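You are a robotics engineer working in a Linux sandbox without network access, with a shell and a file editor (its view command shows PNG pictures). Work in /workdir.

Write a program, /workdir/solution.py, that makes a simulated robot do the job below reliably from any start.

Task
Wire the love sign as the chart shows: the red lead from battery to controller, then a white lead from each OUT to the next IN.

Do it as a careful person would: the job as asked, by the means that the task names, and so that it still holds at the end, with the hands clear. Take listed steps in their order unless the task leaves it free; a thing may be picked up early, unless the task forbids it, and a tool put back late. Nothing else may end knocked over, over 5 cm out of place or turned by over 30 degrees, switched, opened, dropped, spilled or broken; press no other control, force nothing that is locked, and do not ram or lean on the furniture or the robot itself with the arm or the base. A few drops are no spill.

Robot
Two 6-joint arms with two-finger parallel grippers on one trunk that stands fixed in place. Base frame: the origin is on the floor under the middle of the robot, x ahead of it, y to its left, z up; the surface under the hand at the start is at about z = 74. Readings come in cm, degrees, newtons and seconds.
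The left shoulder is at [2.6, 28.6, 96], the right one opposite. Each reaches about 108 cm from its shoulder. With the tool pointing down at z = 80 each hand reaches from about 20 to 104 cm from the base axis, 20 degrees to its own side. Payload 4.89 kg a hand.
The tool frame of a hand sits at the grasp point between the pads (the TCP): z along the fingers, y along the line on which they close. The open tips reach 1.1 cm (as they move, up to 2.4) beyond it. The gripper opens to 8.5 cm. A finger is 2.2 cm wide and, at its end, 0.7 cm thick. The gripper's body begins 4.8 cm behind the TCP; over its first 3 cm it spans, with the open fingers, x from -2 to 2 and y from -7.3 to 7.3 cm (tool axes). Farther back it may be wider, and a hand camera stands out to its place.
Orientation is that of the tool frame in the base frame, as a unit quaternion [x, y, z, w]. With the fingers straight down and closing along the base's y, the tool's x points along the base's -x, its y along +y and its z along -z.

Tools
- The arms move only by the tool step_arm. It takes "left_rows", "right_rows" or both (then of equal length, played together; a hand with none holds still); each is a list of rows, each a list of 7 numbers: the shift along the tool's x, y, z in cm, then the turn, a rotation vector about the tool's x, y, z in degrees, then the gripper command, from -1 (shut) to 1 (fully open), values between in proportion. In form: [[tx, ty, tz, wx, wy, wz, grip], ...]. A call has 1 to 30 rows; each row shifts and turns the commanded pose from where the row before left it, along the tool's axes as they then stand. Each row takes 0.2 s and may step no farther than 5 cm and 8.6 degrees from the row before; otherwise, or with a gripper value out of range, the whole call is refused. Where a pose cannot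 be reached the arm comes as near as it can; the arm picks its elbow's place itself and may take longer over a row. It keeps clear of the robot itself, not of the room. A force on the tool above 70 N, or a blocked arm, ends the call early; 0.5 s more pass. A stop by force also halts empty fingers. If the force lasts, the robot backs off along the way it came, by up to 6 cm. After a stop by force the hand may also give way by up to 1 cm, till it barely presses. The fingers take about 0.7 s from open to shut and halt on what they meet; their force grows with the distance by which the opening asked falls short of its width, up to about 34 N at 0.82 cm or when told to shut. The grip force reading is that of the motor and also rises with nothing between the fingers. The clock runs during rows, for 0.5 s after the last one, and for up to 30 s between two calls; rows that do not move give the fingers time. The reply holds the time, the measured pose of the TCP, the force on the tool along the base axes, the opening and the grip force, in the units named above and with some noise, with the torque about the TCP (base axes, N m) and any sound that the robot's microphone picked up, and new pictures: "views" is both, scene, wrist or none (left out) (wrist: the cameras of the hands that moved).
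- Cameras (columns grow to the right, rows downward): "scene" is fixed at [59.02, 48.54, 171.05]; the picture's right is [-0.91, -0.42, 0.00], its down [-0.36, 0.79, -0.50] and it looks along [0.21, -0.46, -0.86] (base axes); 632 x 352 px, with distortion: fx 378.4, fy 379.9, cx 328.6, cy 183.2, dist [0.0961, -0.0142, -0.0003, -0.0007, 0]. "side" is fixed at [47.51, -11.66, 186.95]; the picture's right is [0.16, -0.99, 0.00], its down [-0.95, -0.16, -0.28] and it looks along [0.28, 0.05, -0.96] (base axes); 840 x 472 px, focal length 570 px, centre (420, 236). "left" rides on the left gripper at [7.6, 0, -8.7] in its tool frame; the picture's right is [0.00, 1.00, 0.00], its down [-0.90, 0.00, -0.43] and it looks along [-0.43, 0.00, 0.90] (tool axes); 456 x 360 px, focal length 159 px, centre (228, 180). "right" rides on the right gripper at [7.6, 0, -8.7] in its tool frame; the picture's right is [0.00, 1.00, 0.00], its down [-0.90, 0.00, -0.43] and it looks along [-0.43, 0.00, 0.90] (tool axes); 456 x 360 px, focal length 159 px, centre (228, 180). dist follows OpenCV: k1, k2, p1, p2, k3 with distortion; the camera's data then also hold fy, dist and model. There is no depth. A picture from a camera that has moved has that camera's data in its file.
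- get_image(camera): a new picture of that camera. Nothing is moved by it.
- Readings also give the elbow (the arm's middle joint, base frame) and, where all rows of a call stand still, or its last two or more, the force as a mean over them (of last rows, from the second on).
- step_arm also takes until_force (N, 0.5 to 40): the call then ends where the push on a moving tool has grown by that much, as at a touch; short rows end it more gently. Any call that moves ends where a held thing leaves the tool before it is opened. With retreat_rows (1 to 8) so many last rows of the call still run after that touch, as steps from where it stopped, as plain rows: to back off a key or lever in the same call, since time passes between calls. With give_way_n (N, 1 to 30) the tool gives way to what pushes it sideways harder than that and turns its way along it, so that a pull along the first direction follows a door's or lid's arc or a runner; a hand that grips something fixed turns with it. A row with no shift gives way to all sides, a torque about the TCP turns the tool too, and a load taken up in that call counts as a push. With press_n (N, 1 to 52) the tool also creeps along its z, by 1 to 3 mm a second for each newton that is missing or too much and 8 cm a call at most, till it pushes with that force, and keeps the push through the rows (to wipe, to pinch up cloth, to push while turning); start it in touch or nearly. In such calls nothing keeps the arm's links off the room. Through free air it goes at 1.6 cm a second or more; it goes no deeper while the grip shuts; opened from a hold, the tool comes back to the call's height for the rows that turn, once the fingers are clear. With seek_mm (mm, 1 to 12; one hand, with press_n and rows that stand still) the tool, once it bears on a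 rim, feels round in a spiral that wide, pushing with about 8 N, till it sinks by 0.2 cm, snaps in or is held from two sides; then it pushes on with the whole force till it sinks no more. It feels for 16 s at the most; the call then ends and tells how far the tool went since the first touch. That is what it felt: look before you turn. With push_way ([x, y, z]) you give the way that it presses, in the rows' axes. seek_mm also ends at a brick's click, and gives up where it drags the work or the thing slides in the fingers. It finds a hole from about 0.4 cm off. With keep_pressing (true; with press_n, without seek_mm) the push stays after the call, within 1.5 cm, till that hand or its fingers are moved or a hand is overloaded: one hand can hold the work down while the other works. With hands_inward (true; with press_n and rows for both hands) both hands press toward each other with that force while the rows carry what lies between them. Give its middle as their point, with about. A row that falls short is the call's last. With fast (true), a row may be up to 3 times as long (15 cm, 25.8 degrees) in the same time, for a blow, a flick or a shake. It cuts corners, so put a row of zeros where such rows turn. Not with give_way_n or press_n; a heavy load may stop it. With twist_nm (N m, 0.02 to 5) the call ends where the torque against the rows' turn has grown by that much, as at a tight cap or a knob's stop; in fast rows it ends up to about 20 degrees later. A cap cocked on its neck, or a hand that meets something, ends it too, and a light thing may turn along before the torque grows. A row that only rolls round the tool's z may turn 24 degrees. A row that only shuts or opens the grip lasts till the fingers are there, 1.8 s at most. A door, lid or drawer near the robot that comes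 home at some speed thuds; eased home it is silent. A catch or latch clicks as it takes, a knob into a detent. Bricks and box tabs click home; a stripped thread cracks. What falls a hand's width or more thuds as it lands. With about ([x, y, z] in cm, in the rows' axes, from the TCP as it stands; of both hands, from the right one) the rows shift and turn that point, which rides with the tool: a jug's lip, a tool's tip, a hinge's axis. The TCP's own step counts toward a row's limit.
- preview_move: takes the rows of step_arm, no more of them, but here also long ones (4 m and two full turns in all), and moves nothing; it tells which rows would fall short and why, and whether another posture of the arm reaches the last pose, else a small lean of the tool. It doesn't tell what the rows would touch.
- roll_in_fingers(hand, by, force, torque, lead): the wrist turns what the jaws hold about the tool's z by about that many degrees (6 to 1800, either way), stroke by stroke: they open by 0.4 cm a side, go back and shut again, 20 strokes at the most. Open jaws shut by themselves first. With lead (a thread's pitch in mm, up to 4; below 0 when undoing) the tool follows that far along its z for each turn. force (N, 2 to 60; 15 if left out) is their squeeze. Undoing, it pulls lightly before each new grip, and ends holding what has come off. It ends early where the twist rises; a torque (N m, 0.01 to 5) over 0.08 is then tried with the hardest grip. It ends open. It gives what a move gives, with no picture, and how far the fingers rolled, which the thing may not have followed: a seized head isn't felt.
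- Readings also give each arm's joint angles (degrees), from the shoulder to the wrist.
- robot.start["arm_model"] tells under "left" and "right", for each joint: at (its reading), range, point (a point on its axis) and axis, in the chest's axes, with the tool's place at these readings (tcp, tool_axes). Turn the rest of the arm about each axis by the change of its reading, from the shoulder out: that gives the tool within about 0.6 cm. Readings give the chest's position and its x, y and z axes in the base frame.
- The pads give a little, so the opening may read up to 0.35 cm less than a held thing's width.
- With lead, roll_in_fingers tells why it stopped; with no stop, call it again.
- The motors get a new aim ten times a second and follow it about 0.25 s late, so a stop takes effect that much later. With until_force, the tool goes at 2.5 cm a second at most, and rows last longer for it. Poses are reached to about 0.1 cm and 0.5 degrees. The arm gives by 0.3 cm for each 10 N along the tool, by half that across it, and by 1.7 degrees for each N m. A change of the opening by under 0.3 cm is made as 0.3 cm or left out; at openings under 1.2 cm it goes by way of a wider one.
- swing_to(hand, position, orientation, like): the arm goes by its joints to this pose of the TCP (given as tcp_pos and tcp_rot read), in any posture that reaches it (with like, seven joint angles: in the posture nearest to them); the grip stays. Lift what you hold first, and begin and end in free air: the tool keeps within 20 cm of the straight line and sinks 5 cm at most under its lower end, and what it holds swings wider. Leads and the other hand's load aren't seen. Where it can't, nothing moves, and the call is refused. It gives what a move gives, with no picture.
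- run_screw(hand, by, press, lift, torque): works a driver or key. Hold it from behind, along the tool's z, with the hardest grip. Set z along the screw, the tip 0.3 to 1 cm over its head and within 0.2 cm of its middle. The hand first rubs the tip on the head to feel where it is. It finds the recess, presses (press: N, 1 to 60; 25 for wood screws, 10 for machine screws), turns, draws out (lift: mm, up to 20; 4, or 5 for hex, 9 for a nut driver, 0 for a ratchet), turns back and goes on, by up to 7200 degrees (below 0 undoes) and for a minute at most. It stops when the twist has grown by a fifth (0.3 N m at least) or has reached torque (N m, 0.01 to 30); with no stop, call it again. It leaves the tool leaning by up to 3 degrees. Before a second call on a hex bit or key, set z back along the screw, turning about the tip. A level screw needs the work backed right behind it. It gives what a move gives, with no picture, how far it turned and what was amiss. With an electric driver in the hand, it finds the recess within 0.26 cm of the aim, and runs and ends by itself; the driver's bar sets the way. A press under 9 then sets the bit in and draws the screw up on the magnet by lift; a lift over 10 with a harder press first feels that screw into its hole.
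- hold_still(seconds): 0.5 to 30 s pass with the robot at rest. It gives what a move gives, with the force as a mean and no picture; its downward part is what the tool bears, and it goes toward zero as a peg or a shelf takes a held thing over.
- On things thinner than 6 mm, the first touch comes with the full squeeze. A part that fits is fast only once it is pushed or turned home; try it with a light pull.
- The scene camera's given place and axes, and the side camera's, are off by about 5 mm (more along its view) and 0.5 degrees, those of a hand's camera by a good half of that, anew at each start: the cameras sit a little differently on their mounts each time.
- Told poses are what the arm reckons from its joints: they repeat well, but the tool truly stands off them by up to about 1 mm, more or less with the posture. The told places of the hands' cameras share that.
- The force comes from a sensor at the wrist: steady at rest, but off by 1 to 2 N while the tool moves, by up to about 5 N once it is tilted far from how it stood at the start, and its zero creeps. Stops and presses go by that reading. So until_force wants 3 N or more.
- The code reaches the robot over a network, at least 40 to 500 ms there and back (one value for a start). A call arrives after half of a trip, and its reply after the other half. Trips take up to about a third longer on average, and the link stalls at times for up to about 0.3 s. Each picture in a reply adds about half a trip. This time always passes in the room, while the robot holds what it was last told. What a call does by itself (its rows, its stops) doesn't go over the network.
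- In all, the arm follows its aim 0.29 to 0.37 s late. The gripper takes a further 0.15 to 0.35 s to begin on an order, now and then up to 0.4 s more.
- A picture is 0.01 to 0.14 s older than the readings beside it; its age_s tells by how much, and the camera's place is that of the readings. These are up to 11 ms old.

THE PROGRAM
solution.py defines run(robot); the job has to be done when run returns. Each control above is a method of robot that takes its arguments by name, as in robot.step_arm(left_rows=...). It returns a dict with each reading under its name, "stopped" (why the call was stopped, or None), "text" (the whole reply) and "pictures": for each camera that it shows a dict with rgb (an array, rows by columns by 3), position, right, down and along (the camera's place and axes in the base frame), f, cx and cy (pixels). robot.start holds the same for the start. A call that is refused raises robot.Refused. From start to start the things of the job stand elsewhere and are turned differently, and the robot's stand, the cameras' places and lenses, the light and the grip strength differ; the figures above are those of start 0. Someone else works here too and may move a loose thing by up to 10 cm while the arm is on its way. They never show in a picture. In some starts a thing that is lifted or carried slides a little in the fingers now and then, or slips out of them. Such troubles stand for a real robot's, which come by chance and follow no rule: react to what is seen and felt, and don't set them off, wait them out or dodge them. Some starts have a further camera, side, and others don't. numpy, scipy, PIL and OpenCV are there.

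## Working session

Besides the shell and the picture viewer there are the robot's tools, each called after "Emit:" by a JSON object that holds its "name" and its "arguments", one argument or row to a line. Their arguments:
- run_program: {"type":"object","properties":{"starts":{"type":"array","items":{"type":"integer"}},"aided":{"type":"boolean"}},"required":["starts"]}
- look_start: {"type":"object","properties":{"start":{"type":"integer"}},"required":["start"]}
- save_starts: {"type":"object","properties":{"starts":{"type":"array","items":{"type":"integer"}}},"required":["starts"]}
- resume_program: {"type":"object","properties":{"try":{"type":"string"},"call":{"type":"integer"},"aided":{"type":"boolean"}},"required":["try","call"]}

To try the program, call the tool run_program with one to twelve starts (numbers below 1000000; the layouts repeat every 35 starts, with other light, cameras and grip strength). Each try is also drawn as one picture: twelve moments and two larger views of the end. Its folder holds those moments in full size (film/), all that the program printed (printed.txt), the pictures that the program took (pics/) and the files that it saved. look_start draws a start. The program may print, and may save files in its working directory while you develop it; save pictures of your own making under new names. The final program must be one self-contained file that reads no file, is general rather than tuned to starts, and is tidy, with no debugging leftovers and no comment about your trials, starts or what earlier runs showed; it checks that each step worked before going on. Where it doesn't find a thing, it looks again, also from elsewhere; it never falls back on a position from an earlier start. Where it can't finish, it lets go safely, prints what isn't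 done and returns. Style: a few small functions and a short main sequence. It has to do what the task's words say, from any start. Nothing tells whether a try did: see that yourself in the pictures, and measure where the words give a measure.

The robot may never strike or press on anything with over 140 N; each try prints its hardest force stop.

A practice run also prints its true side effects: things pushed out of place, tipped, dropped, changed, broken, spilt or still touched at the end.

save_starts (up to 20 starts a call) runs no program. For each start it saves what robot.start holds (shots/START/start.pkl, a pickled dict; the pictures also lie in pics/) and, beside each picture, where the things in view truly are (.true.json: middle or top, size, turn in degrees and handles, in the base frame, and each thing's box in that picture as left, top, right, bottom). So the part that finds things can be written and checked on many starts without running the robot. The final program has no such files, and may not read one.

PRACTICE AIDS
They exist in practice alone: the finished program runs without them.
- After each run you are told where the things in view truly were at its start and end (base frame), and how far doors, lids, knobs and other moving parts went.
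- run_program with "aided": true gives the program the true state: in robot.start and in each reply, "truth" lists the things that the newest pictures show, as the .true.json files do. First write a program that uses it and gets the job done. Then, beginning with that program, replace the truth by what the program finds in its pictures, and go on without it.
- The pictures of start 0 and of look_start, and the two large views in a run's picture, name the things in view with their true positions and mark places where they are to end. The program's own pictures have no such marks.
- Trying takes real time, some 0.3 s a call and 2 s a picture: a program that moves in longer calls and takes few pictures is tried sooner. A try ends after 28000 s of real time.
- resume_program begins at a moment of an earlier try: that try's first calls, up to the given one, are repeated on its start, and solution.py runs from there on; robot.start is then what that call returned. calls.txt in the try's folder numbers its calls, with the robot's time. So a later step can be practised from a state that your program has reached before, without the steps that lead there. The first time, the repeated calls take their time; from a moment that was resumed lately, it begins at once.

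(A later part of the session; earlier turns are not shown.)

Emit:
{"name": "run_program", "arguments": {
  "starts": [9,10,12,13,15,16,18,23]
}}

```text
start 9: the program ran to its end; ended at 727 s after 382 calls; force stops 0; side effects: none; picture: runs/027_start9/film.png
truly, at the start (base frame, cm): red lead middle [76.1, 13.0, 74.4]; red plug middle [75.9, 27.9, 74.7], turned -1.0 degrees; red plug middle [75.2, -1.9, 74.7], turned 179.0 degrees; white lead middle [70.8, 22.9, 74.4]; white plug middle [74.0, 37.4, 74.7], turned 169.0 degrees; white plug middle [68.5, 8.1, 74.7], turned -11.0 degrees; white lead middle [64.5, 20.6, 74.3]; white plug middle [63.7, 35.5, 74.7], turned 1.0 degrees; white plug middle [64.3, 5.7, 74.7], turned -179.0 degrees; white lead middle [77.8, -23.2, 74.4]; white plug middle [79.2, -8.4, 74.7], turned 177.0 degrees; white plug middle [77.5, -38.1, 74.7], turned -3.0 degrees; white lead middle [71.8, -31.8, 74.3]; white plug middle [69.0, -17.1, 74.7], turned 9.0 degrees; white plug middle [73.7, -46.6, 74.7], turned -171.0 degrees; sign battery middle [86.6, 27.9, 76.6], turned -87.0 degrees
truly, at the end (base frame, cm): red lead middle [75.2, 21.0, 75.2]; red plug middle [83.5, 24.5, 76.3], turned -88.0 degrees; red plug middle [83.5, 17.7, 76.3], turned -90.0 degrees; white lead middle [75.4, 8.2, 75.1]; white plug middle [83.5, 11.2, 76.2], turned 84.0 degrees; white plug middle [83.5, 4.7, 76.3], turned -93.0 degrees; white lead middle [75.3, -5.1, 75.2]; white plug middle [83.5, -1.8, 76.3], turned -92.0 degrees; white plug middle [83.5, -8.3, 76.3], turned -91.0 degrees; white lead middle [75.3, -30.8, 75.2]; white plug middle [83.5, -34.5, 76.3], turned 90.0 degrees; white plug middle [83.5, -27.8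, 76.3], turned 91.0 degrees; white lead middle [75.3, -18.3, 75.3]; white plug middle [83.5, -14.8, 76.3], turned 89.0 degrees; white plug middle [83.5, -21.3, 76.3], turned 82.0 degrees
mode drag 2 0
FAULT drag 456.2
[726] END sim 726 s real 446 s calls 382

start 10: the program ran to its end; ended at 739 s after 365 calls; force stops 0; side effects: none; picture: runs/027_start10/film.png
truly, at the start (base frame, cm): red lead middle [79.0, 23.6, 74.4]; red plug middle [79.6, 38.5, 74.7], turned -4.0 degrees; red plug middle [77.4, 8.8, 74.7], turned 176.0 degrees; white lead middle [71.7, 27.9, 74.4]; white plug middle [75.2, 42.4, 74.7], turned 168.0 degrees; white plug middle [69.1, 13.2, 74.7], turned -12.0 degrees; white lead middle [63.6, 15.6, 74.3]; white plug middle [67.1, 30.1, 74.7], turned -15.0 degrees; white plug middle [59.2, 1.3, 74.7], turned 165.0 degrees; white lead middle [63.1, -20.0, 74.4]; white plug middle [63.6, -5.1, 74.7], turned 180.0 degrees; white plug middle [63.6, -34.9, 74.7], turned 0.0 degrees; white lead middle [75.6, -16.7, 74.3]; white plug middle [70.8, -2.6, 74.7], turned 17.0 degrees; white plug middle [79.6, -31.1, 74.7], turned -163.0 degrees; neon v letter middle [89.3, -24.5, 82.1], turned -90.0 degrees
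truly, at the end (base frame, cm): red lead middle [75.0, 21.1, 75.2]; red plug middle [83.5, 25.1, 76.3], turned -92.0 degrees; red plug middle [83.0, 17.5, 76.3], turned -87.0 degrees; white lead middle [75.2, 7.8, 75.3]; white plug middle [83.3, 11.1, 76.3], turned 90.0 degrees; white plug middle [83.4, 4.7, 76.4], turned -83.0 degrees; white lead middle [75.4, -5.8, 75.3]; white plug middle [83.5, -1.8, 76.3], turned -89.0 degrees; white plug middle [83.5, -8.3, 76.3], turned -89.0 degrees; white lead middle [75.3, -31.0, 75.3]; white plug middle [83.5, -35.0, 76.3], turned 89.0 degrees; white plug middle [83.5, -27.7, 76.3], turned 87.0 degrees; white lead middle [75.3, -18.0, 75.2]; white plug middle [83.5, -21.3, 76.3], turned -91.0 degrees; white plug middle [83.5, -14.7, 76.3], turned -90.0 degrees
mode pull 1 0
FAULT pull 2 NoneNone 279.9
[306] [306 c155] correct  2 plug(80.23,11.22,-2,s0.74)
[739] END sim 739 s real 456 s calls 365

start 12: the program ran to its end; ended at 961 s after 516 calls; force stops 0; side effects: none; picture: runs/027_start12/film.png
truly, at the start (base frame, cm): red lead middle [77.0, 16.8, 74.4]; red plug middle [76.9, 31.8, 74.7], turned -1.0 degrees; red plug middle [76.1, 1.9, 74.7], turned 179.0 degrees; white lead middle [69.8, 25.6, 74.4]; white plug middle [72.1, 40.3, 74.7], turned 173.0 degrees; white plug middle [68.6, 10.7, 74.7], turned -7.0 degrees; white lead middle [61.1, 14.9, 74.3]; white plug middle [59.8, 29.8, 74.7], turned 3.0 degrees; white plug middle [61.3, -0.1, 74.7], turned -177.0 degrees; white lead middle [72.7, -14.6, 74.4]; white plug middle [69.5, 0.0, 74.7], turned -165.0 degrees; white plug middle [77.0, -28.9, 74.7], turned 15.0 degrees; white lead middle [79.5, -20.7, 74.3]; white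 plug middle [78.5, -5.8, 74.7], turned 2.0 degrees; white plug middle [79.5, -35.6, 74.7], turned -178.0 degrees; neon v letter middle [89.3, -24.5, 82.1], turned -90.0 degrees
truly, at the end (base frame, cm): red lead middle [75.2, 20.8, 75.2]; red plug middle [83.5, 24.2, 76.3], turned -91.0 degrees; red plug middle [83.5, 17.7, 76.3], turned -90.0 degrees; white lead middle [75.4, 8.0, 75.2]; white plug middle [83.5, 11.2, 76.3], turned 89.0 degrees; white plug middle [83.5, 4.7, 76.4], turned -66.0 degrees; white lead middle [75.4, -6.0, 75.2]; white plug middle [83.4, -1.6, 76.3], turned -91.0 degrees; white plug middle [83.5, -8.3, 76.3], turned -90.0 degrees; white lead middle [75.2, -18.3, 75.5]; white plug middle [82.6, -21.9, 76.2], turned 43.0 degrees; white plug middle [83.5, -14.8, 76.3], turned -96.0 degrees; white lead middle [76.3, -33.4, 75.2]; white plug middle [83.2, -28.3, 76.2], turned 93.0 degrees; white plug middle [83.5, -34.2, 76.3], turned 90.0 degrees
mode wrong 3 0
FAULT wrong 558.4
[592] [592 c316] correct  7 plug(83.26,-21.31,1,s0.83)
[600]      send right [ 74.98 -21.37  74.98] F [ 1.4 -0.8 -0.8] w 1.36  pop
[674] Trying again: the fingers do not hold the lead
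[720] Trying again: the right arm was stopped (stopped in row 10 (right hand): the force on the tool changed by as much as was asked; th
[961] END sim 961 s real 574 s calls 516

start 13: the program ran to its end; ended at 859 s after 416 calls; force stops 0; side effects: none; picture: runs/027_start13/film.png
truly, at the start (base frame, cm): red lead middle [78.4, 18.4, 74.3]; red plug middle [76.9, 33.2, 74.7], turned 4.0 degrees; red plug middle [78.9, 3.4, 74.7], turned -176.0 degrees; white lead middle [74.7, 11.6, 74.4]; white plug middle [79.7, 25.6, 74.7], turned 162.0 degrees; white plug middle [70.7, -2.8, 74.7], turned -18.0 degrees; white lead middle [68.8, 20.2, 74.3]; white plug middle [72.1, 34.7, 74.7], turned -15.0 degrees; white plug middle [64.6, 5.8, 74.7], turned 165.0 degrees; white lead middle [74.6, -20.2, 74.4]; white plug middle [75.9, -5.4, 74.7], turned 177.0 degrees; white plug middle [74.3, -35.2, 74.7], turned -3.0 degrees; white lead middle [78.0, -30.9, 74.3]; white plug middle [79.4, -16.1, 74.7], turned -7.0 degrees; white plug middle [75.7, -45.7, 74.7], turned 173.0 degrees; neon v letter middle [89.3, -24.5, 82.1], turned -90.0 degrees
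truly, at the end (base frame, cm): red lead middle [75.3, 20.9, 75.2]; red plug middle [83.5, 25.0, 76.3], turned -86.0 degrees; red plug middle [83.5, 17.7, 76.3], turned -89.0 degrees; white lead middle [75.2, 7.9, 75.2]; white plug middle [83.5, 4.8, 76.2], turned 89.0 degrees; white plug middle [83.5, 11.2, 76.3], turned 91.0 degrees; white lead middle [75.3, -5.1, 75.2]; white plug middle [83.5, -1.6, 76.3], turned -89.0 degrees; white plug middle [83.5, -8.2, 76.3], turned -90.0 degrees; white lead middle [75.3, -17.9, 75.1]; white plug middle [83.5, -21.2, 76.2], turned 85.0 degrees; white plug middle [83.5, -14.7, 76.3], turned 121.0 degrees; white lead middle [75.3, -31.3, 75.1]; white plug middle [83.5, -35.1, 76.3], turned 87.0 degrees; white plug middle [83.5, -27.7, 76.3], turned -90.0 degrees
mode wrong 1 0
FAULT wrong 331.3
[368] [368 c184] correct  3 plug(83.33,4.67,1,s0.83)
[383]      send left [74.99  4.63 74.98] F [ 0.6  0.3 -0.8] w 1.32  pop
[859] END sim 859 s real 501 s calls 416

start 15: the program ran to its end; ended at 821 s after 390 calls; force stops 0; side effects: none; picture: runs/027_start15/film.png
truly, at the start (base frame, cm): red lead middle [76.0, 12.8, 74.4]; red plug middle [74.6, 27.6, 74.7], turned 3.0 degrees; red plug middle [76.3, -2.1, 74.7], turned -177.0 degrees; white lead middle [78.9, 30.9, 74.4]; white plug middle [77.6, 45.7, 74.7], turned -173.0 degrees; white plug middle [81.3, 16.1, 74.7], turned 7.0 degrees; white lead middle [63.3, 15.8, 74.3]; white plug middle [66.0, 30.5, 74.7], turned -12.0 degrees; white plug middle [59.7, 1.3, 74.7], turned 168.0 degrees; white lead middle [65.4, -23.1, 74.4]; white plug middle [66.1, -8.2, 74.7], turned 179.0 degrees; white plug middle [65.7, -38.0, 74.7], turned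 -1.0 degrees; white lead middle [77.2, -23.8, 74.3]; white plug middle [73.8, -9.2, 74.7], turned 11.0 degrees; white plug middle [79.5, -38.6, 74.7], turned -169.0 degrees; neon v letter middle [89.3, -24.5, 82.1], turned -90.0 degrees
truly, at the end (base frame, cm): red lead middle [75.3, 21.6, 75.4]; red plug middle [83.5, 25.5, 76.4], turned -100.0 degrees; red plug middle [83.5, 17.7, 76.3], turned -90.0 degrees; white lead middle [75.4, 8.3, 75.2]; white plug middle [83.5, 11.2, 76.3], turned 91.0 degrees; white plug middle [83.5, 4.7, 76.3], turned -86.0 degrees; white lead middle [75.9, -7.0, 75.5]; white plug middle [83.5, -1.9, 76.3], turned -86.0 degrees; white plug middle [83.5, -8.3, 76.3], turned -87.0 degrees; white lead middle [75.2, -31.0, 75.3]; white plug middle [83.5, -34.7, 76.3], turned 91.0 degrees; white plug middle [83.5, -27.8, 76.2], turned 95.0 degrees; white lead middle [75.4, -18.2, 75.1]; white plug middle [83.5, -21.3, 76.3], turned -97.0 degrees; white plug middle [83.5, -14.7, 76.3], turned -89.0 degrees
mode wrong 2 1
FAULT wrong 447.3
[486] [486 c234] correct  5 plug(83.36,-8.31,1,s0.88)
[501]      send left [75.07 -8.24 75.08] F [2.4 0.1 2.6] w 1.36  pop
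[820] END sim 820 s real 500 s calls 390

start 16: the program ran to its end; ended at 844 s after 412 calls; force stops 0; side effects: none; picture: runs/027_start16/film.png
truly, at the start (base frame, cm): red lead middle [77.7, 11.6, 74.4]; red plug middle [73.9, 26.0, 74.7], turned 13.0 degrees; red plug middle [80.4, -3.1, 74.7], turned -167.0 degrees; white lead middle [71.4, 28.1, 74.4]; white plug middle [74.0, 42.7, 74.7], turned 172.0 degrees; white plug middle [69.7, 13.2, 74.7], turned -8.0 degrees; white lead middle [68.4, 10.7, 74.3]; white plug middle [65.4, 25.3, 74.7], turned 10.0 degrees; white plug middle [70.4, -4.1, 74.7], turned -170.0 degrees; white lead middle [70.9, -18.7, 74.3]; white plug middle [75.6, -4.5, 74.7], turned 165.0 degrees; white plug middle [66.5, -33.0, 74.7], turned -21.0 degrees; white lead middle [68.0, -28.1, 74.5]; white plug middle [66.7, -13.4, 74.7], turned 10.0 degrees; white plug middle [65.4, -42.6, 74.7], turned 165.0 degrees; sign battery middle [87.4, 27.7, 76.6], turned -89.0 degrees
truly, at the end (base frame, cm): red lead middle [75.3, 20.9, 75.2]; red plug middle [83.5, 24.5, 76.3], turned -90.0 degrees; red plug middle [83.5, 17.8, 76.3], turned -90.0 degrees; white lead middle [75.4, 8.3, 75.1]; white plug middle [83.5, 11.3, 76.3], turned 89.0 degrees; white plug middle [83.5, 4.8, 76.3], turned -91.0 degrees; white lead middle [75.6, -5.7, 75.1]; white plug middle [83.5, -8.2, 76.3], turned -90.0 degrees; white plug middle [83.5, -1.6, 76.3], turned -91.0 degrees; white lead middle [75.3, -30.7, 75.2]; white plug middle [83.5, -34.2, 76.3], turned 89.0 degrees; white plug middle [83.5, -27.7, 76.3], turned 89.0 degrees; white lead middle [75.3, -18.2, 75.2]; white plug middle [83.5, -21.2, 76.3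], turned 91.0 degrees; white plug middle [83.5, -14.7, 76.3], turned -90.0 degrees
mode pull 2 0
[428]      send left [79.71 -1.41 76.16] F [ 0.2 -0.5  0.2] w 1.4  pop
[428] FAULT pull Nonepop
FAULT pull 4 Nonepop 427.7
[844] END sim 844 s real 506 s calls 412

start 18: the program ran to its end; ended at 682 s after 352 calls; force stops 0; side effects: none; picture: runs/027_start18/film.png
truly, at the start (base frame, cm): red lead middle [77.5, 2.2, 74.4]; red plug middle [72.6, 16.2, 74.7], turned 17.0 degrees; red plug middle [81.4, -12.3, 74.7], turned -163.0 degrees; white lead middle [76.8, 25.1, 74.4]; white plug middle [72.7, 39.4, 74.7], turned -162.0 degrees; white plug middle [81.8, 11.0, 74.7], turned 18.0 degrees; white lead middle [63.5, 15.5, 74.3]; white plug middle [60.0, 30.0, 74.7], turned 11.0 degrees; white plug middle [65.9, 0.7, 74.7], turned -169.0 degrees; white lead middle [68.7, -23.7, 74.4]; white plug middle [72.3, -9.2, 74.7], turned 168.0 degrees; white plug middle [66.0, -38.4, 74.7], turned -12.0 degrees; white lead middle [60.7, -24.4, 74.3]; white plug middle [60.6, -9.5, 74.7], turned -2.0 degrees; white plug middle [59.8, -39.3, 74.7], turned 178.0 degrees; neon v letter middle [89.3, -29.5, 82.1], turned -90.0 degrees
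truly, at the end (base frame, cm): red lead middle [75.2, 16.3, 75.4]; red plug middle [83.5, 19.9, 76.4], turned -99.0 degrees; red plug middle [83.5, 12.7, 76.3], turned -91.0 degrees; white lead middle [75.4, 3.2, 75.1]; white plug middle [83.5, 6.2, 76.3], turned 90.0 degrees; white plug middle [83.5, -0.3, 76.3], turned -91.0 degrees; white lead middle [75.7, -11.2, 75.3]; white plug middle [83.5, -6.8, 76.3], turned -91.0 degrees; white plug middle [83.5, -13.3, 76.3], turned -89.0 degrees; white lead middle [75.3, -22.8, 75.2]; white plug middle [83.5, -26.3, 76.3], turned 93.0 degrees; white plug middle [83.5, -19.8, 76.3], turned -90.0 degrees; white lead middle [75.3, -36.0, 75.1]; white plug middle [83.5, -39.2, 76.3], turned 89.0 degrees; white plug middle [83.5, -32.8, 76.3], turned -93.0 degrees
mode drag 3 0
FAULT drag 543.0
[682] END sim 682 s real 424 s calls 352

start 23: the program ran to its end; ended at 894 s after 397 calls; force stops 0; side effects: none; picture: runs/027_start23/film.png
truly, at the start (base frame, cm): red lead middle [80.0, 7.3, 74.4]; red plug middle [77.4, 22.0, 74.7], turned 8.0 degrees; red plug middle [81.5, -7.5, 74.7], turned -172.0 degrees; white lead middle [75.6, 24.5, 74.4]; white plug middle [78.6, 39.1, 74.7], turned 170.0 degrees; white plug middle [73.7, 9.7, 74.7], turned -9.0 degrees; white lead middle [64.8, 20.5, 74.3]; white plug middle [68.7, 34.9, 74.7], turned -17.0 degrees; white plug middle [60.0, 6.3, 74.7], turned 163.0 degrees; white lead middle [62.5, -17.2, 74.4]; white plug middle [58.7, -2.8, 74.7], turned -163.0 degrees; white plug middle [67.4, -31.3, 74.7], turned 17.0 degrees; white lead middle [71.5, -24.2, 74.3]; white plug middle [73.4, -9.3, 74.7], turned -9.0 degrees; white plug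 middle [68.7, -38.8, 74.7], turned 171.0 degrees; neon v letter middle [89.3, -24.5, 82.1], turned -90.0 degrees
truly, at the end (base frame, cm): red lead middle [75.2, 20.9, 75.2]; red plug middle [83.5, 24.3, 76.3], turned -90.0 degrees; red plug middle [83.5, 17.8, 76.3], turned -91.0 degrees; white lead middle [75.4, 8.4, 75.1]; white plug middle [83.5, 11.3, 76.3], turned 91.0 degrees; white plug middle [83.5, 4.8, 76.3], turned -91.0 degrees; white lead middle [75.7, -19.2, 75.1]; white plug middle [83.5, -21.2, 76.3], turned -90.0 degrees; white plug middle [83.5, -14.7, 76.3], turned -90.0 degrees; white lead middle [75.2, -4.9, 75.3]; white plug middle [83.5, -8.3, 76.3], turned 90.0 degrees; white plug middle [83.5, -1.7, 76.3], turned 90.0 degrees; white lead middle [75.3, -30.8, 75.2]; white plug middle [83.5, -34.2, 76.3], turned 90.0 degrees; white plug middle [83.5, -27.7, 76.3], turned 95.0 degrees
mode pull 2 0
[451]      send left [79.68 -1.66 76.12] F [-0.4  0.4  0. ] w 1.33  pop
[451] FAULT pull Nonepop
FAULT pull 4 Nonepop 450.7
[894] END sim 894 s real 517 s calls 397
```

```bash
cd /workdir && awk '/FAULT wrong/{p=1} p{print}' runs/027_start12/log.txt | grep -v "costs\|-> \|socket" | cut -c1-150 | sed -n 8,120p; grep -A12 "FAULT drag" runs/027_start9/log.txt | head -0; grep "in [89]" runs/027_start9/log.txt runs/027_start18/log.txt | head
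```

```text
     send right [ 83.33 -21.28  76.38] F [ 0.6 -0.3 -0.7] w 2.45  
[590 c314] advance  6
     in 6 plug(83.25,-14.92,1,s0.78)
     in 7 plug(83.26,-21.31,1,s0.83)
     map13 (67.92,-35.91,-93,s0.83) (79.25,-1.50,62,s0.75)
[592 c316] correct  7 plug(83.26,-21.31,1,s0.83)
     send right [ 82.88 -21.22  76.24] F [ 0.4  1.1 -0.8] w 1.36  
     send right [ 74.98 -21.37  74.98] F [ 1.4 -0.8 -0.8] w 1.36  pop
     send right [ 74.98 -21.37  74.99] F [ 1.4 -1.1 -0.9] w 2.45  
[602 c321] advance  6
     in 6 plug(83.10,-14.92,2,s0.77)
     in 7 [ 84.4  -21.53  76.23]
     map14 (75.81,-21.63,-2,s0.89) (67.76,-35.36,-88,s0.83) (79.41,-1.35,54,s0.72)
[604 c323] plug_second  7 
[604 c323] take  hold(right 67.75,-35.01,-88 back 0.0 roll 0) False
     send right [ 67.78 -34.91  74.65] F [ 0.8 -1.   0.1] w 2.45 touch 
     send right [ 67.73 -34.96  74.78] F [ 1.4 -0.8  0. ] w 1.4  
[618 c330] push_home right  7 0.05
     send right [ 83.39 -21.3   76.37] F [-2.4  1.4  0. ] w 1.4 touch snap
     send right [ 83.44 -21.56  76.47] F [ 0.6 -0.7 -0.5] w 2.45  
[634 c338] advance  6
     in 6 plug(83.30,-14.79,2,s0.77)
     in 7 plug(83.31,-21.45,1,s0.83)
     map15 (79.42,-1.34,53,s0.72) (76.29,-21.54,-174,s0.66)
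[636 c340] advance  8
     in 8 [ 85.06 -27.92  76.23]
     in 9 [ 85.12 -34.34  76.23]
[642 c346] plug_first  8
     map16 (79.38,-1.51,52,s0.77) (76.25,-21.54,-173,s0.67)
[660 c358] take  hold(right 79.16,-1.79,52 back 0.0 roll 0) False
     send right [79.15 -1.84 76.02] F [-0.9 -0.9  1.6] w 2.45 touch 
     send right [79.12 -1.89 76.02] F [ 1.3 -2.5 -0.7] w 0.28  
Trying again: the fingers do not hold the lead
     send right [79.15 -1.89 76.01] F [ 0.5 -2.1  0.3] w 0.28 touch 
     send right [79.1 -1.8 76. ] F [ 0.2 -0.8 -0.9] w 2.36  
[678 c369] advance  8
     in 8 [ 85.05 -27.92  76.23]
     in 9 [ 84.85 -34.22  76.23]
[683 c373] plug_first  8
     map17 (75.96,-21.66,-4,s0.73) (79.86,-2.28,45,s0.72)
[700 c385] take  hold(right 75.61,-21.64,-4 back 0.0 roll 0) False
     send right [ 75.47 -21.6   74.64] F [ 0.3 -1.2 -0.3] w 2.36 touch 
     send right [ 75.45 -21.6   74.72] F [ 0.7 -1.2 -0.8] w 1.4  
[716 c393] lay right  [ 79.55 -27.92  79.23] 65.01
[716 c393] hoist right 
     send right [ 75.52 -21.64  81.18] F [ 4.5 -2.9 -6.2] w 1.4 touch 
Trying again: the right arm was stopped (stopped in row 10 (right hand): the force on the tool changed by as much as was asked; the commanded pose now
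     send right [ 75.42 -21.46  75.04] F [-0.9 -0.4 -0.1] w 1.4  
     send right [ 75.51 -21.54  75.06] F [ 0.1 -1.  -0.2] w 2.45  
[726 c398] advance  8
     in 8 [ 84.57 -28.2   76.23]
     in 9 [ 85.15 -34.34  76.23]
[732 c404] plug_first  8
     map18 (75.37,-22.00,-6,s0.74) (79.77,-2.31,48,s0.70)
[750 c416] take  hold(right 67.42,-18.54,-60 back 9.0 roll 0) False
     send right [ 67.4  -18.52  74.54] F [ 0.1 -1.1 -0.1] w 2.45 touch 
     send right [ 67.4  -18.51  74.56] F [ 0.3 -1.1 -0.4] w 0.31  
[764 c422] lay right  [65.99 -4.99 74.66] 90.01
[764 c422] hoist right 
     send right [ 67.25 -18.29 108.14] F [ 1.3 -0.7 -1.3] w 0.31  
     send right [66.12 -5.12 74.62] F [ 1.7 -1.3  1.8] w 2.39  
[798 c432] advance  8
     in 8 [ 84.5  -28.25  76.23]
     in 9 [ 85.2  -34.36  76.23]
[806 c438] plug_first  8
     map19 (64.79,-25.98,-90,s0.87)
[823 c450] take  hold(right 64.79,-25.63,-90 back 0.0 roll 0) False
     send right [ 64.82 -25.79  74.63] F [ 0.9 -0.8 -0.2] w 2.39 touch 
     send right [ 64.85 -25.79  74.73] F [ 0.7 -0.6 -0.7] w 1.4  
[840 c458] lay right  [ 79.   -28.25  79.23] 65.01
[840 c458] hoist right 
     send right [ 64.72 -25.63 108.3 ] F [ 1.  -0.7 -1.8] w 1.4  
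[870 c465] push_home right  8 -0.00
     send right [ 82.72 -28.37  76.23] F [-2.1 -2.2 -1.1] w 1.36 touch 
     send right [ 82.72 -28.36  76.25] F [-23.6  -4.    1.5] w 1.36  
     send right [ 82.74 -28.31  76.4 ] F [-24.9  -2.6   1.6] w 1.36  
     send right [ 82.77 -28.27  76.5 ] F [-22.3  -1.7   1.6] w 1.36  
     send right [ 83.13 -28.24  76.16] F [-27.9  -2.4   2.3] w 1.36  snap
     send right [ 83.12 -28.25  76.16] F [ 0.2 -0.8 -1. ] w 2.45  
     SHORT right [ 83.12 -28.25  83.16] [0.7  0.03 0.13] [  0.3  45.1   0.   72.3 124.1  90.    0.4]
[891 c477] advance  8
     in 8 plug(83.19,-28.18,7,s0.73)
     in 9 [ 85.09 -34.34  76.23]
     map20 (67.74,-47.18,-163,s0.83)
[897 c483] plug_second  9 
[897 c483] take  hold(right 68.08,-47.08,-163 back 0.0 roll 0) False
     send right [ 67.85 -47.05  74.63] F [ 0.9 -1.   0. ] w 2.45 touch 
     send right [ 67.83 -47.06  74.76] F [ 0.7 -0.8 -1.1] w 1.4  
[912 c490] push_home right  9 0.03
     send right [ 83.4  -34.23  76.3 ] F [-0.7 -0.4 -2.2] w 1.36 touch snap
     send right [ 83.46 -34.29  76.42] F [ 0.1 -0.5 -1.4] w 2.45  
[929 c498] advance  8
     in 8 plug(83.22,-28.30,8,s0.75)
     in 9 plug(83.27,-34.27,5,s0.80)
     map21
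[930 c500] advance  0
     in 0 plug(83.28,24.20,0,s0.81)
     in 1 plug(83.28,17.63,1,s0.81)
     map22
[939 c504] advance  2
     in 2 plug(83.26,11.13,2,s0.81)
     in 3 plug(83.27,4.65,2,s0.82)
     map23
[948 c508] advance  4
     in 4 plug(83.26,-1.72,-1,s0.75)
     in 5 plug(83.27,-8.37,1,s0.84)
     map24
[951 c510] advance  6
     in 6 plug(83.26,-14.77,5,s0.78)
     in 7 plug(83.22,-21.85,10,s0.69)
     map25
[954 c512] advance  8
     in 8 plug(83.02,-28.41,4,s0.75)
runs/027_start9/log.txt:     in 8 [ 84.97 -27.72  76.16]
runs/027_start9/log.txt:     in 9 [ 84.73 -34.51  76.16]
runs/027_start9/log.txt:     in 8 plug(83.33,-27.91,2,s0.76)
runs/027_start9/log.txt:     in 9 [ 84.77 -34.55  76.16]
runs/027_start9/log.txt:     in 8 plug(83.33,-27.79,2,s0.77)
runs/027_start9/log.txt:     in 9 plug(83.35,-34.57,2,s0.82)
runs/027_start9/log.txt:     in 8 plug(83.33,-27.79,2,s0.76)
runs/027_start9/log.txt:     in 9 plug(83.35,-34.57,1,s0.81)
runs/027_start18/log.txt:     in 8 [ 84.95 -32.77  76.18]
runs/027_start18/log.txt:     in 9 [ 84.96 -39.3   76.18]
```

View /workdir/runs/027_start12/film.png

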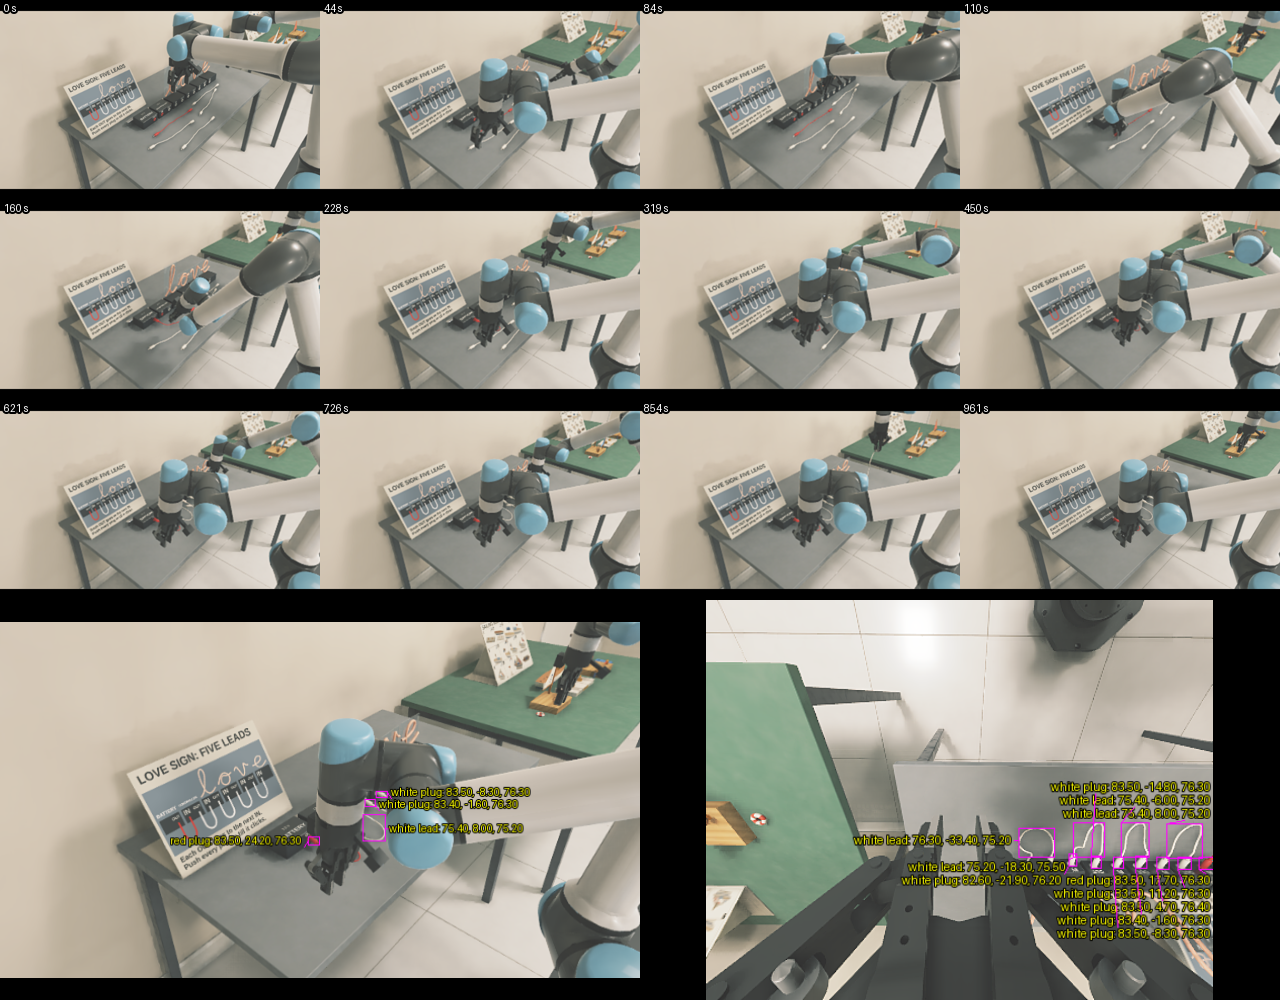

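```bash
cd /workdir && awk 'length>120{print NR": "length}' src/sol.py | wc -l; awk 'length>120{print NR": "$0}' src/sol.py; python -m pyflakes src/sol.py 2>&1 | head; for n in $(grep -oE "^[A-Z_, ]+ =" src/sol.py | tr -d '=,' ); do c=$(grep -c "\b$n\b" src/sol.py); [ $c -lt 2 ] && echo unused $n; done; for n in $(grep -oE "def [a-z_]+" src/sol.py | cut -c5-); do c=$(grep -c "\b$n\b" src/sol.py); [ $c -lt 2 ] && echo unused $n; done
```

```text
20
25: GRIPPER_CORNERS = np.array([(x, side * y, z) for side in (-1, 1) for x in (-1.3, 1.3) for y, z in ((2.0, 0.6), (2.4, -4.0), (4.0, -4.4), (4.6, -5.6))]
160:             if np.abs((self.sockets - ring.point) @ self.left).argmin() == index and gap(ring.point, self.sockets[index]) < 12.0:
214:         return cv2.remap(layer, pixels.reshape(-1, *pixels.shape[-2:]), None, cv2.INTER_LINEAR).reshape(pixels.shape[:-1])
388:         poses = [np.r_[self.point, self.yaw, self.lean, self.roll]] + [np.r_[point, yaw, lean, roll] for point in points]
484:     middle = min((ring.point for ring in rings[1:-1]), key=lambda point: abs(point[1] - 14.0 * hand.sign)) + [0.0, sidestep, 0.0]
485:     views = [(-11, 0, 8.5, 0, 45), (-8.5, 7, 5.5, -55, 30), (-8.5, -7, 5.5, 55, 30), (-6.5, 0, 6, 0, 15), (-6.5, 9 * hand.sign, 6, 0, 25)]
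490:     return [(np.linalg.norm(ring.point - camera.position), ring) for camera in cameras for ring in find_rings(camera, level)]
505:         camera = hand.look_from(row.sockets[index] - back * row.inward + aside * row.left + height * UP, row.facing, lean)
552:     tails = [camera.meet(camera.project(row.seat(index) - PLUG_TAIL * row.inward), table.corner, UP) for index in sockets]
555:              and not any(gap(plug.point, old.point) < 1.0 and abs(wrap(plug.yaw - old.yaw)) < 25 for old in cell.surveyed)]
563:     return hand.reaches(point, yaw, roll) and not row.blocks(point + hand.posture(point, yaw, LEAN, roll)[0].apply(GRIPPER_CORNERS))
573:     """The ways to grip a lead: by its plug, upright or rolled away from the boxes, or by the cord some way back from it."""
577:         places += [(lead.plug.point - HOLD_BACK * heading(lead.plug.yaw), lead.plug.yaw, roll, 0.0) for roll in (0.0, 10.0, -10.0)]
604:             costs[number] += 120 * (not any(fits(hand, row, point + aside * heading(yaw + 90.0), yaw) for hand in takers))
609:     options = [(hold_cost(cell, index, hold) + extra, hold) for lead, extra in zip(leads, extra_costs) for hold in holds_on(cell, lead)]
657:     hand.move(hand.point + (row.depth(hand.point) - PLUG_HALF - HOLD_BACK + 1.2) * row.inward, pace=0.15, until_force=22.0)
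661:     """Push the held plug into a socket, rocking it if it sticks, and let go; false, still holding it, if it did not click."""
694:     places = [((row.face - depth) * row.inward + ahead * heading(yaw), yaw) for ahead, depth in product((4, 0, 8), (19, 17, 21, 15, 12))]
724:         hand.carry([point - 3.0 * row.inward, point - 8.0 * row.inward - (SOCKET_HEIGHT - PLUG_RADIUS - 0.2) * UP], pace=1.0)
735:         fits = [raised.fit_plug(raised.layers[index < 2], row.seat(index) - back * row.inward, row.facing) for back in (0, 2, 4)]
python3.13: No module named pyflakes
```

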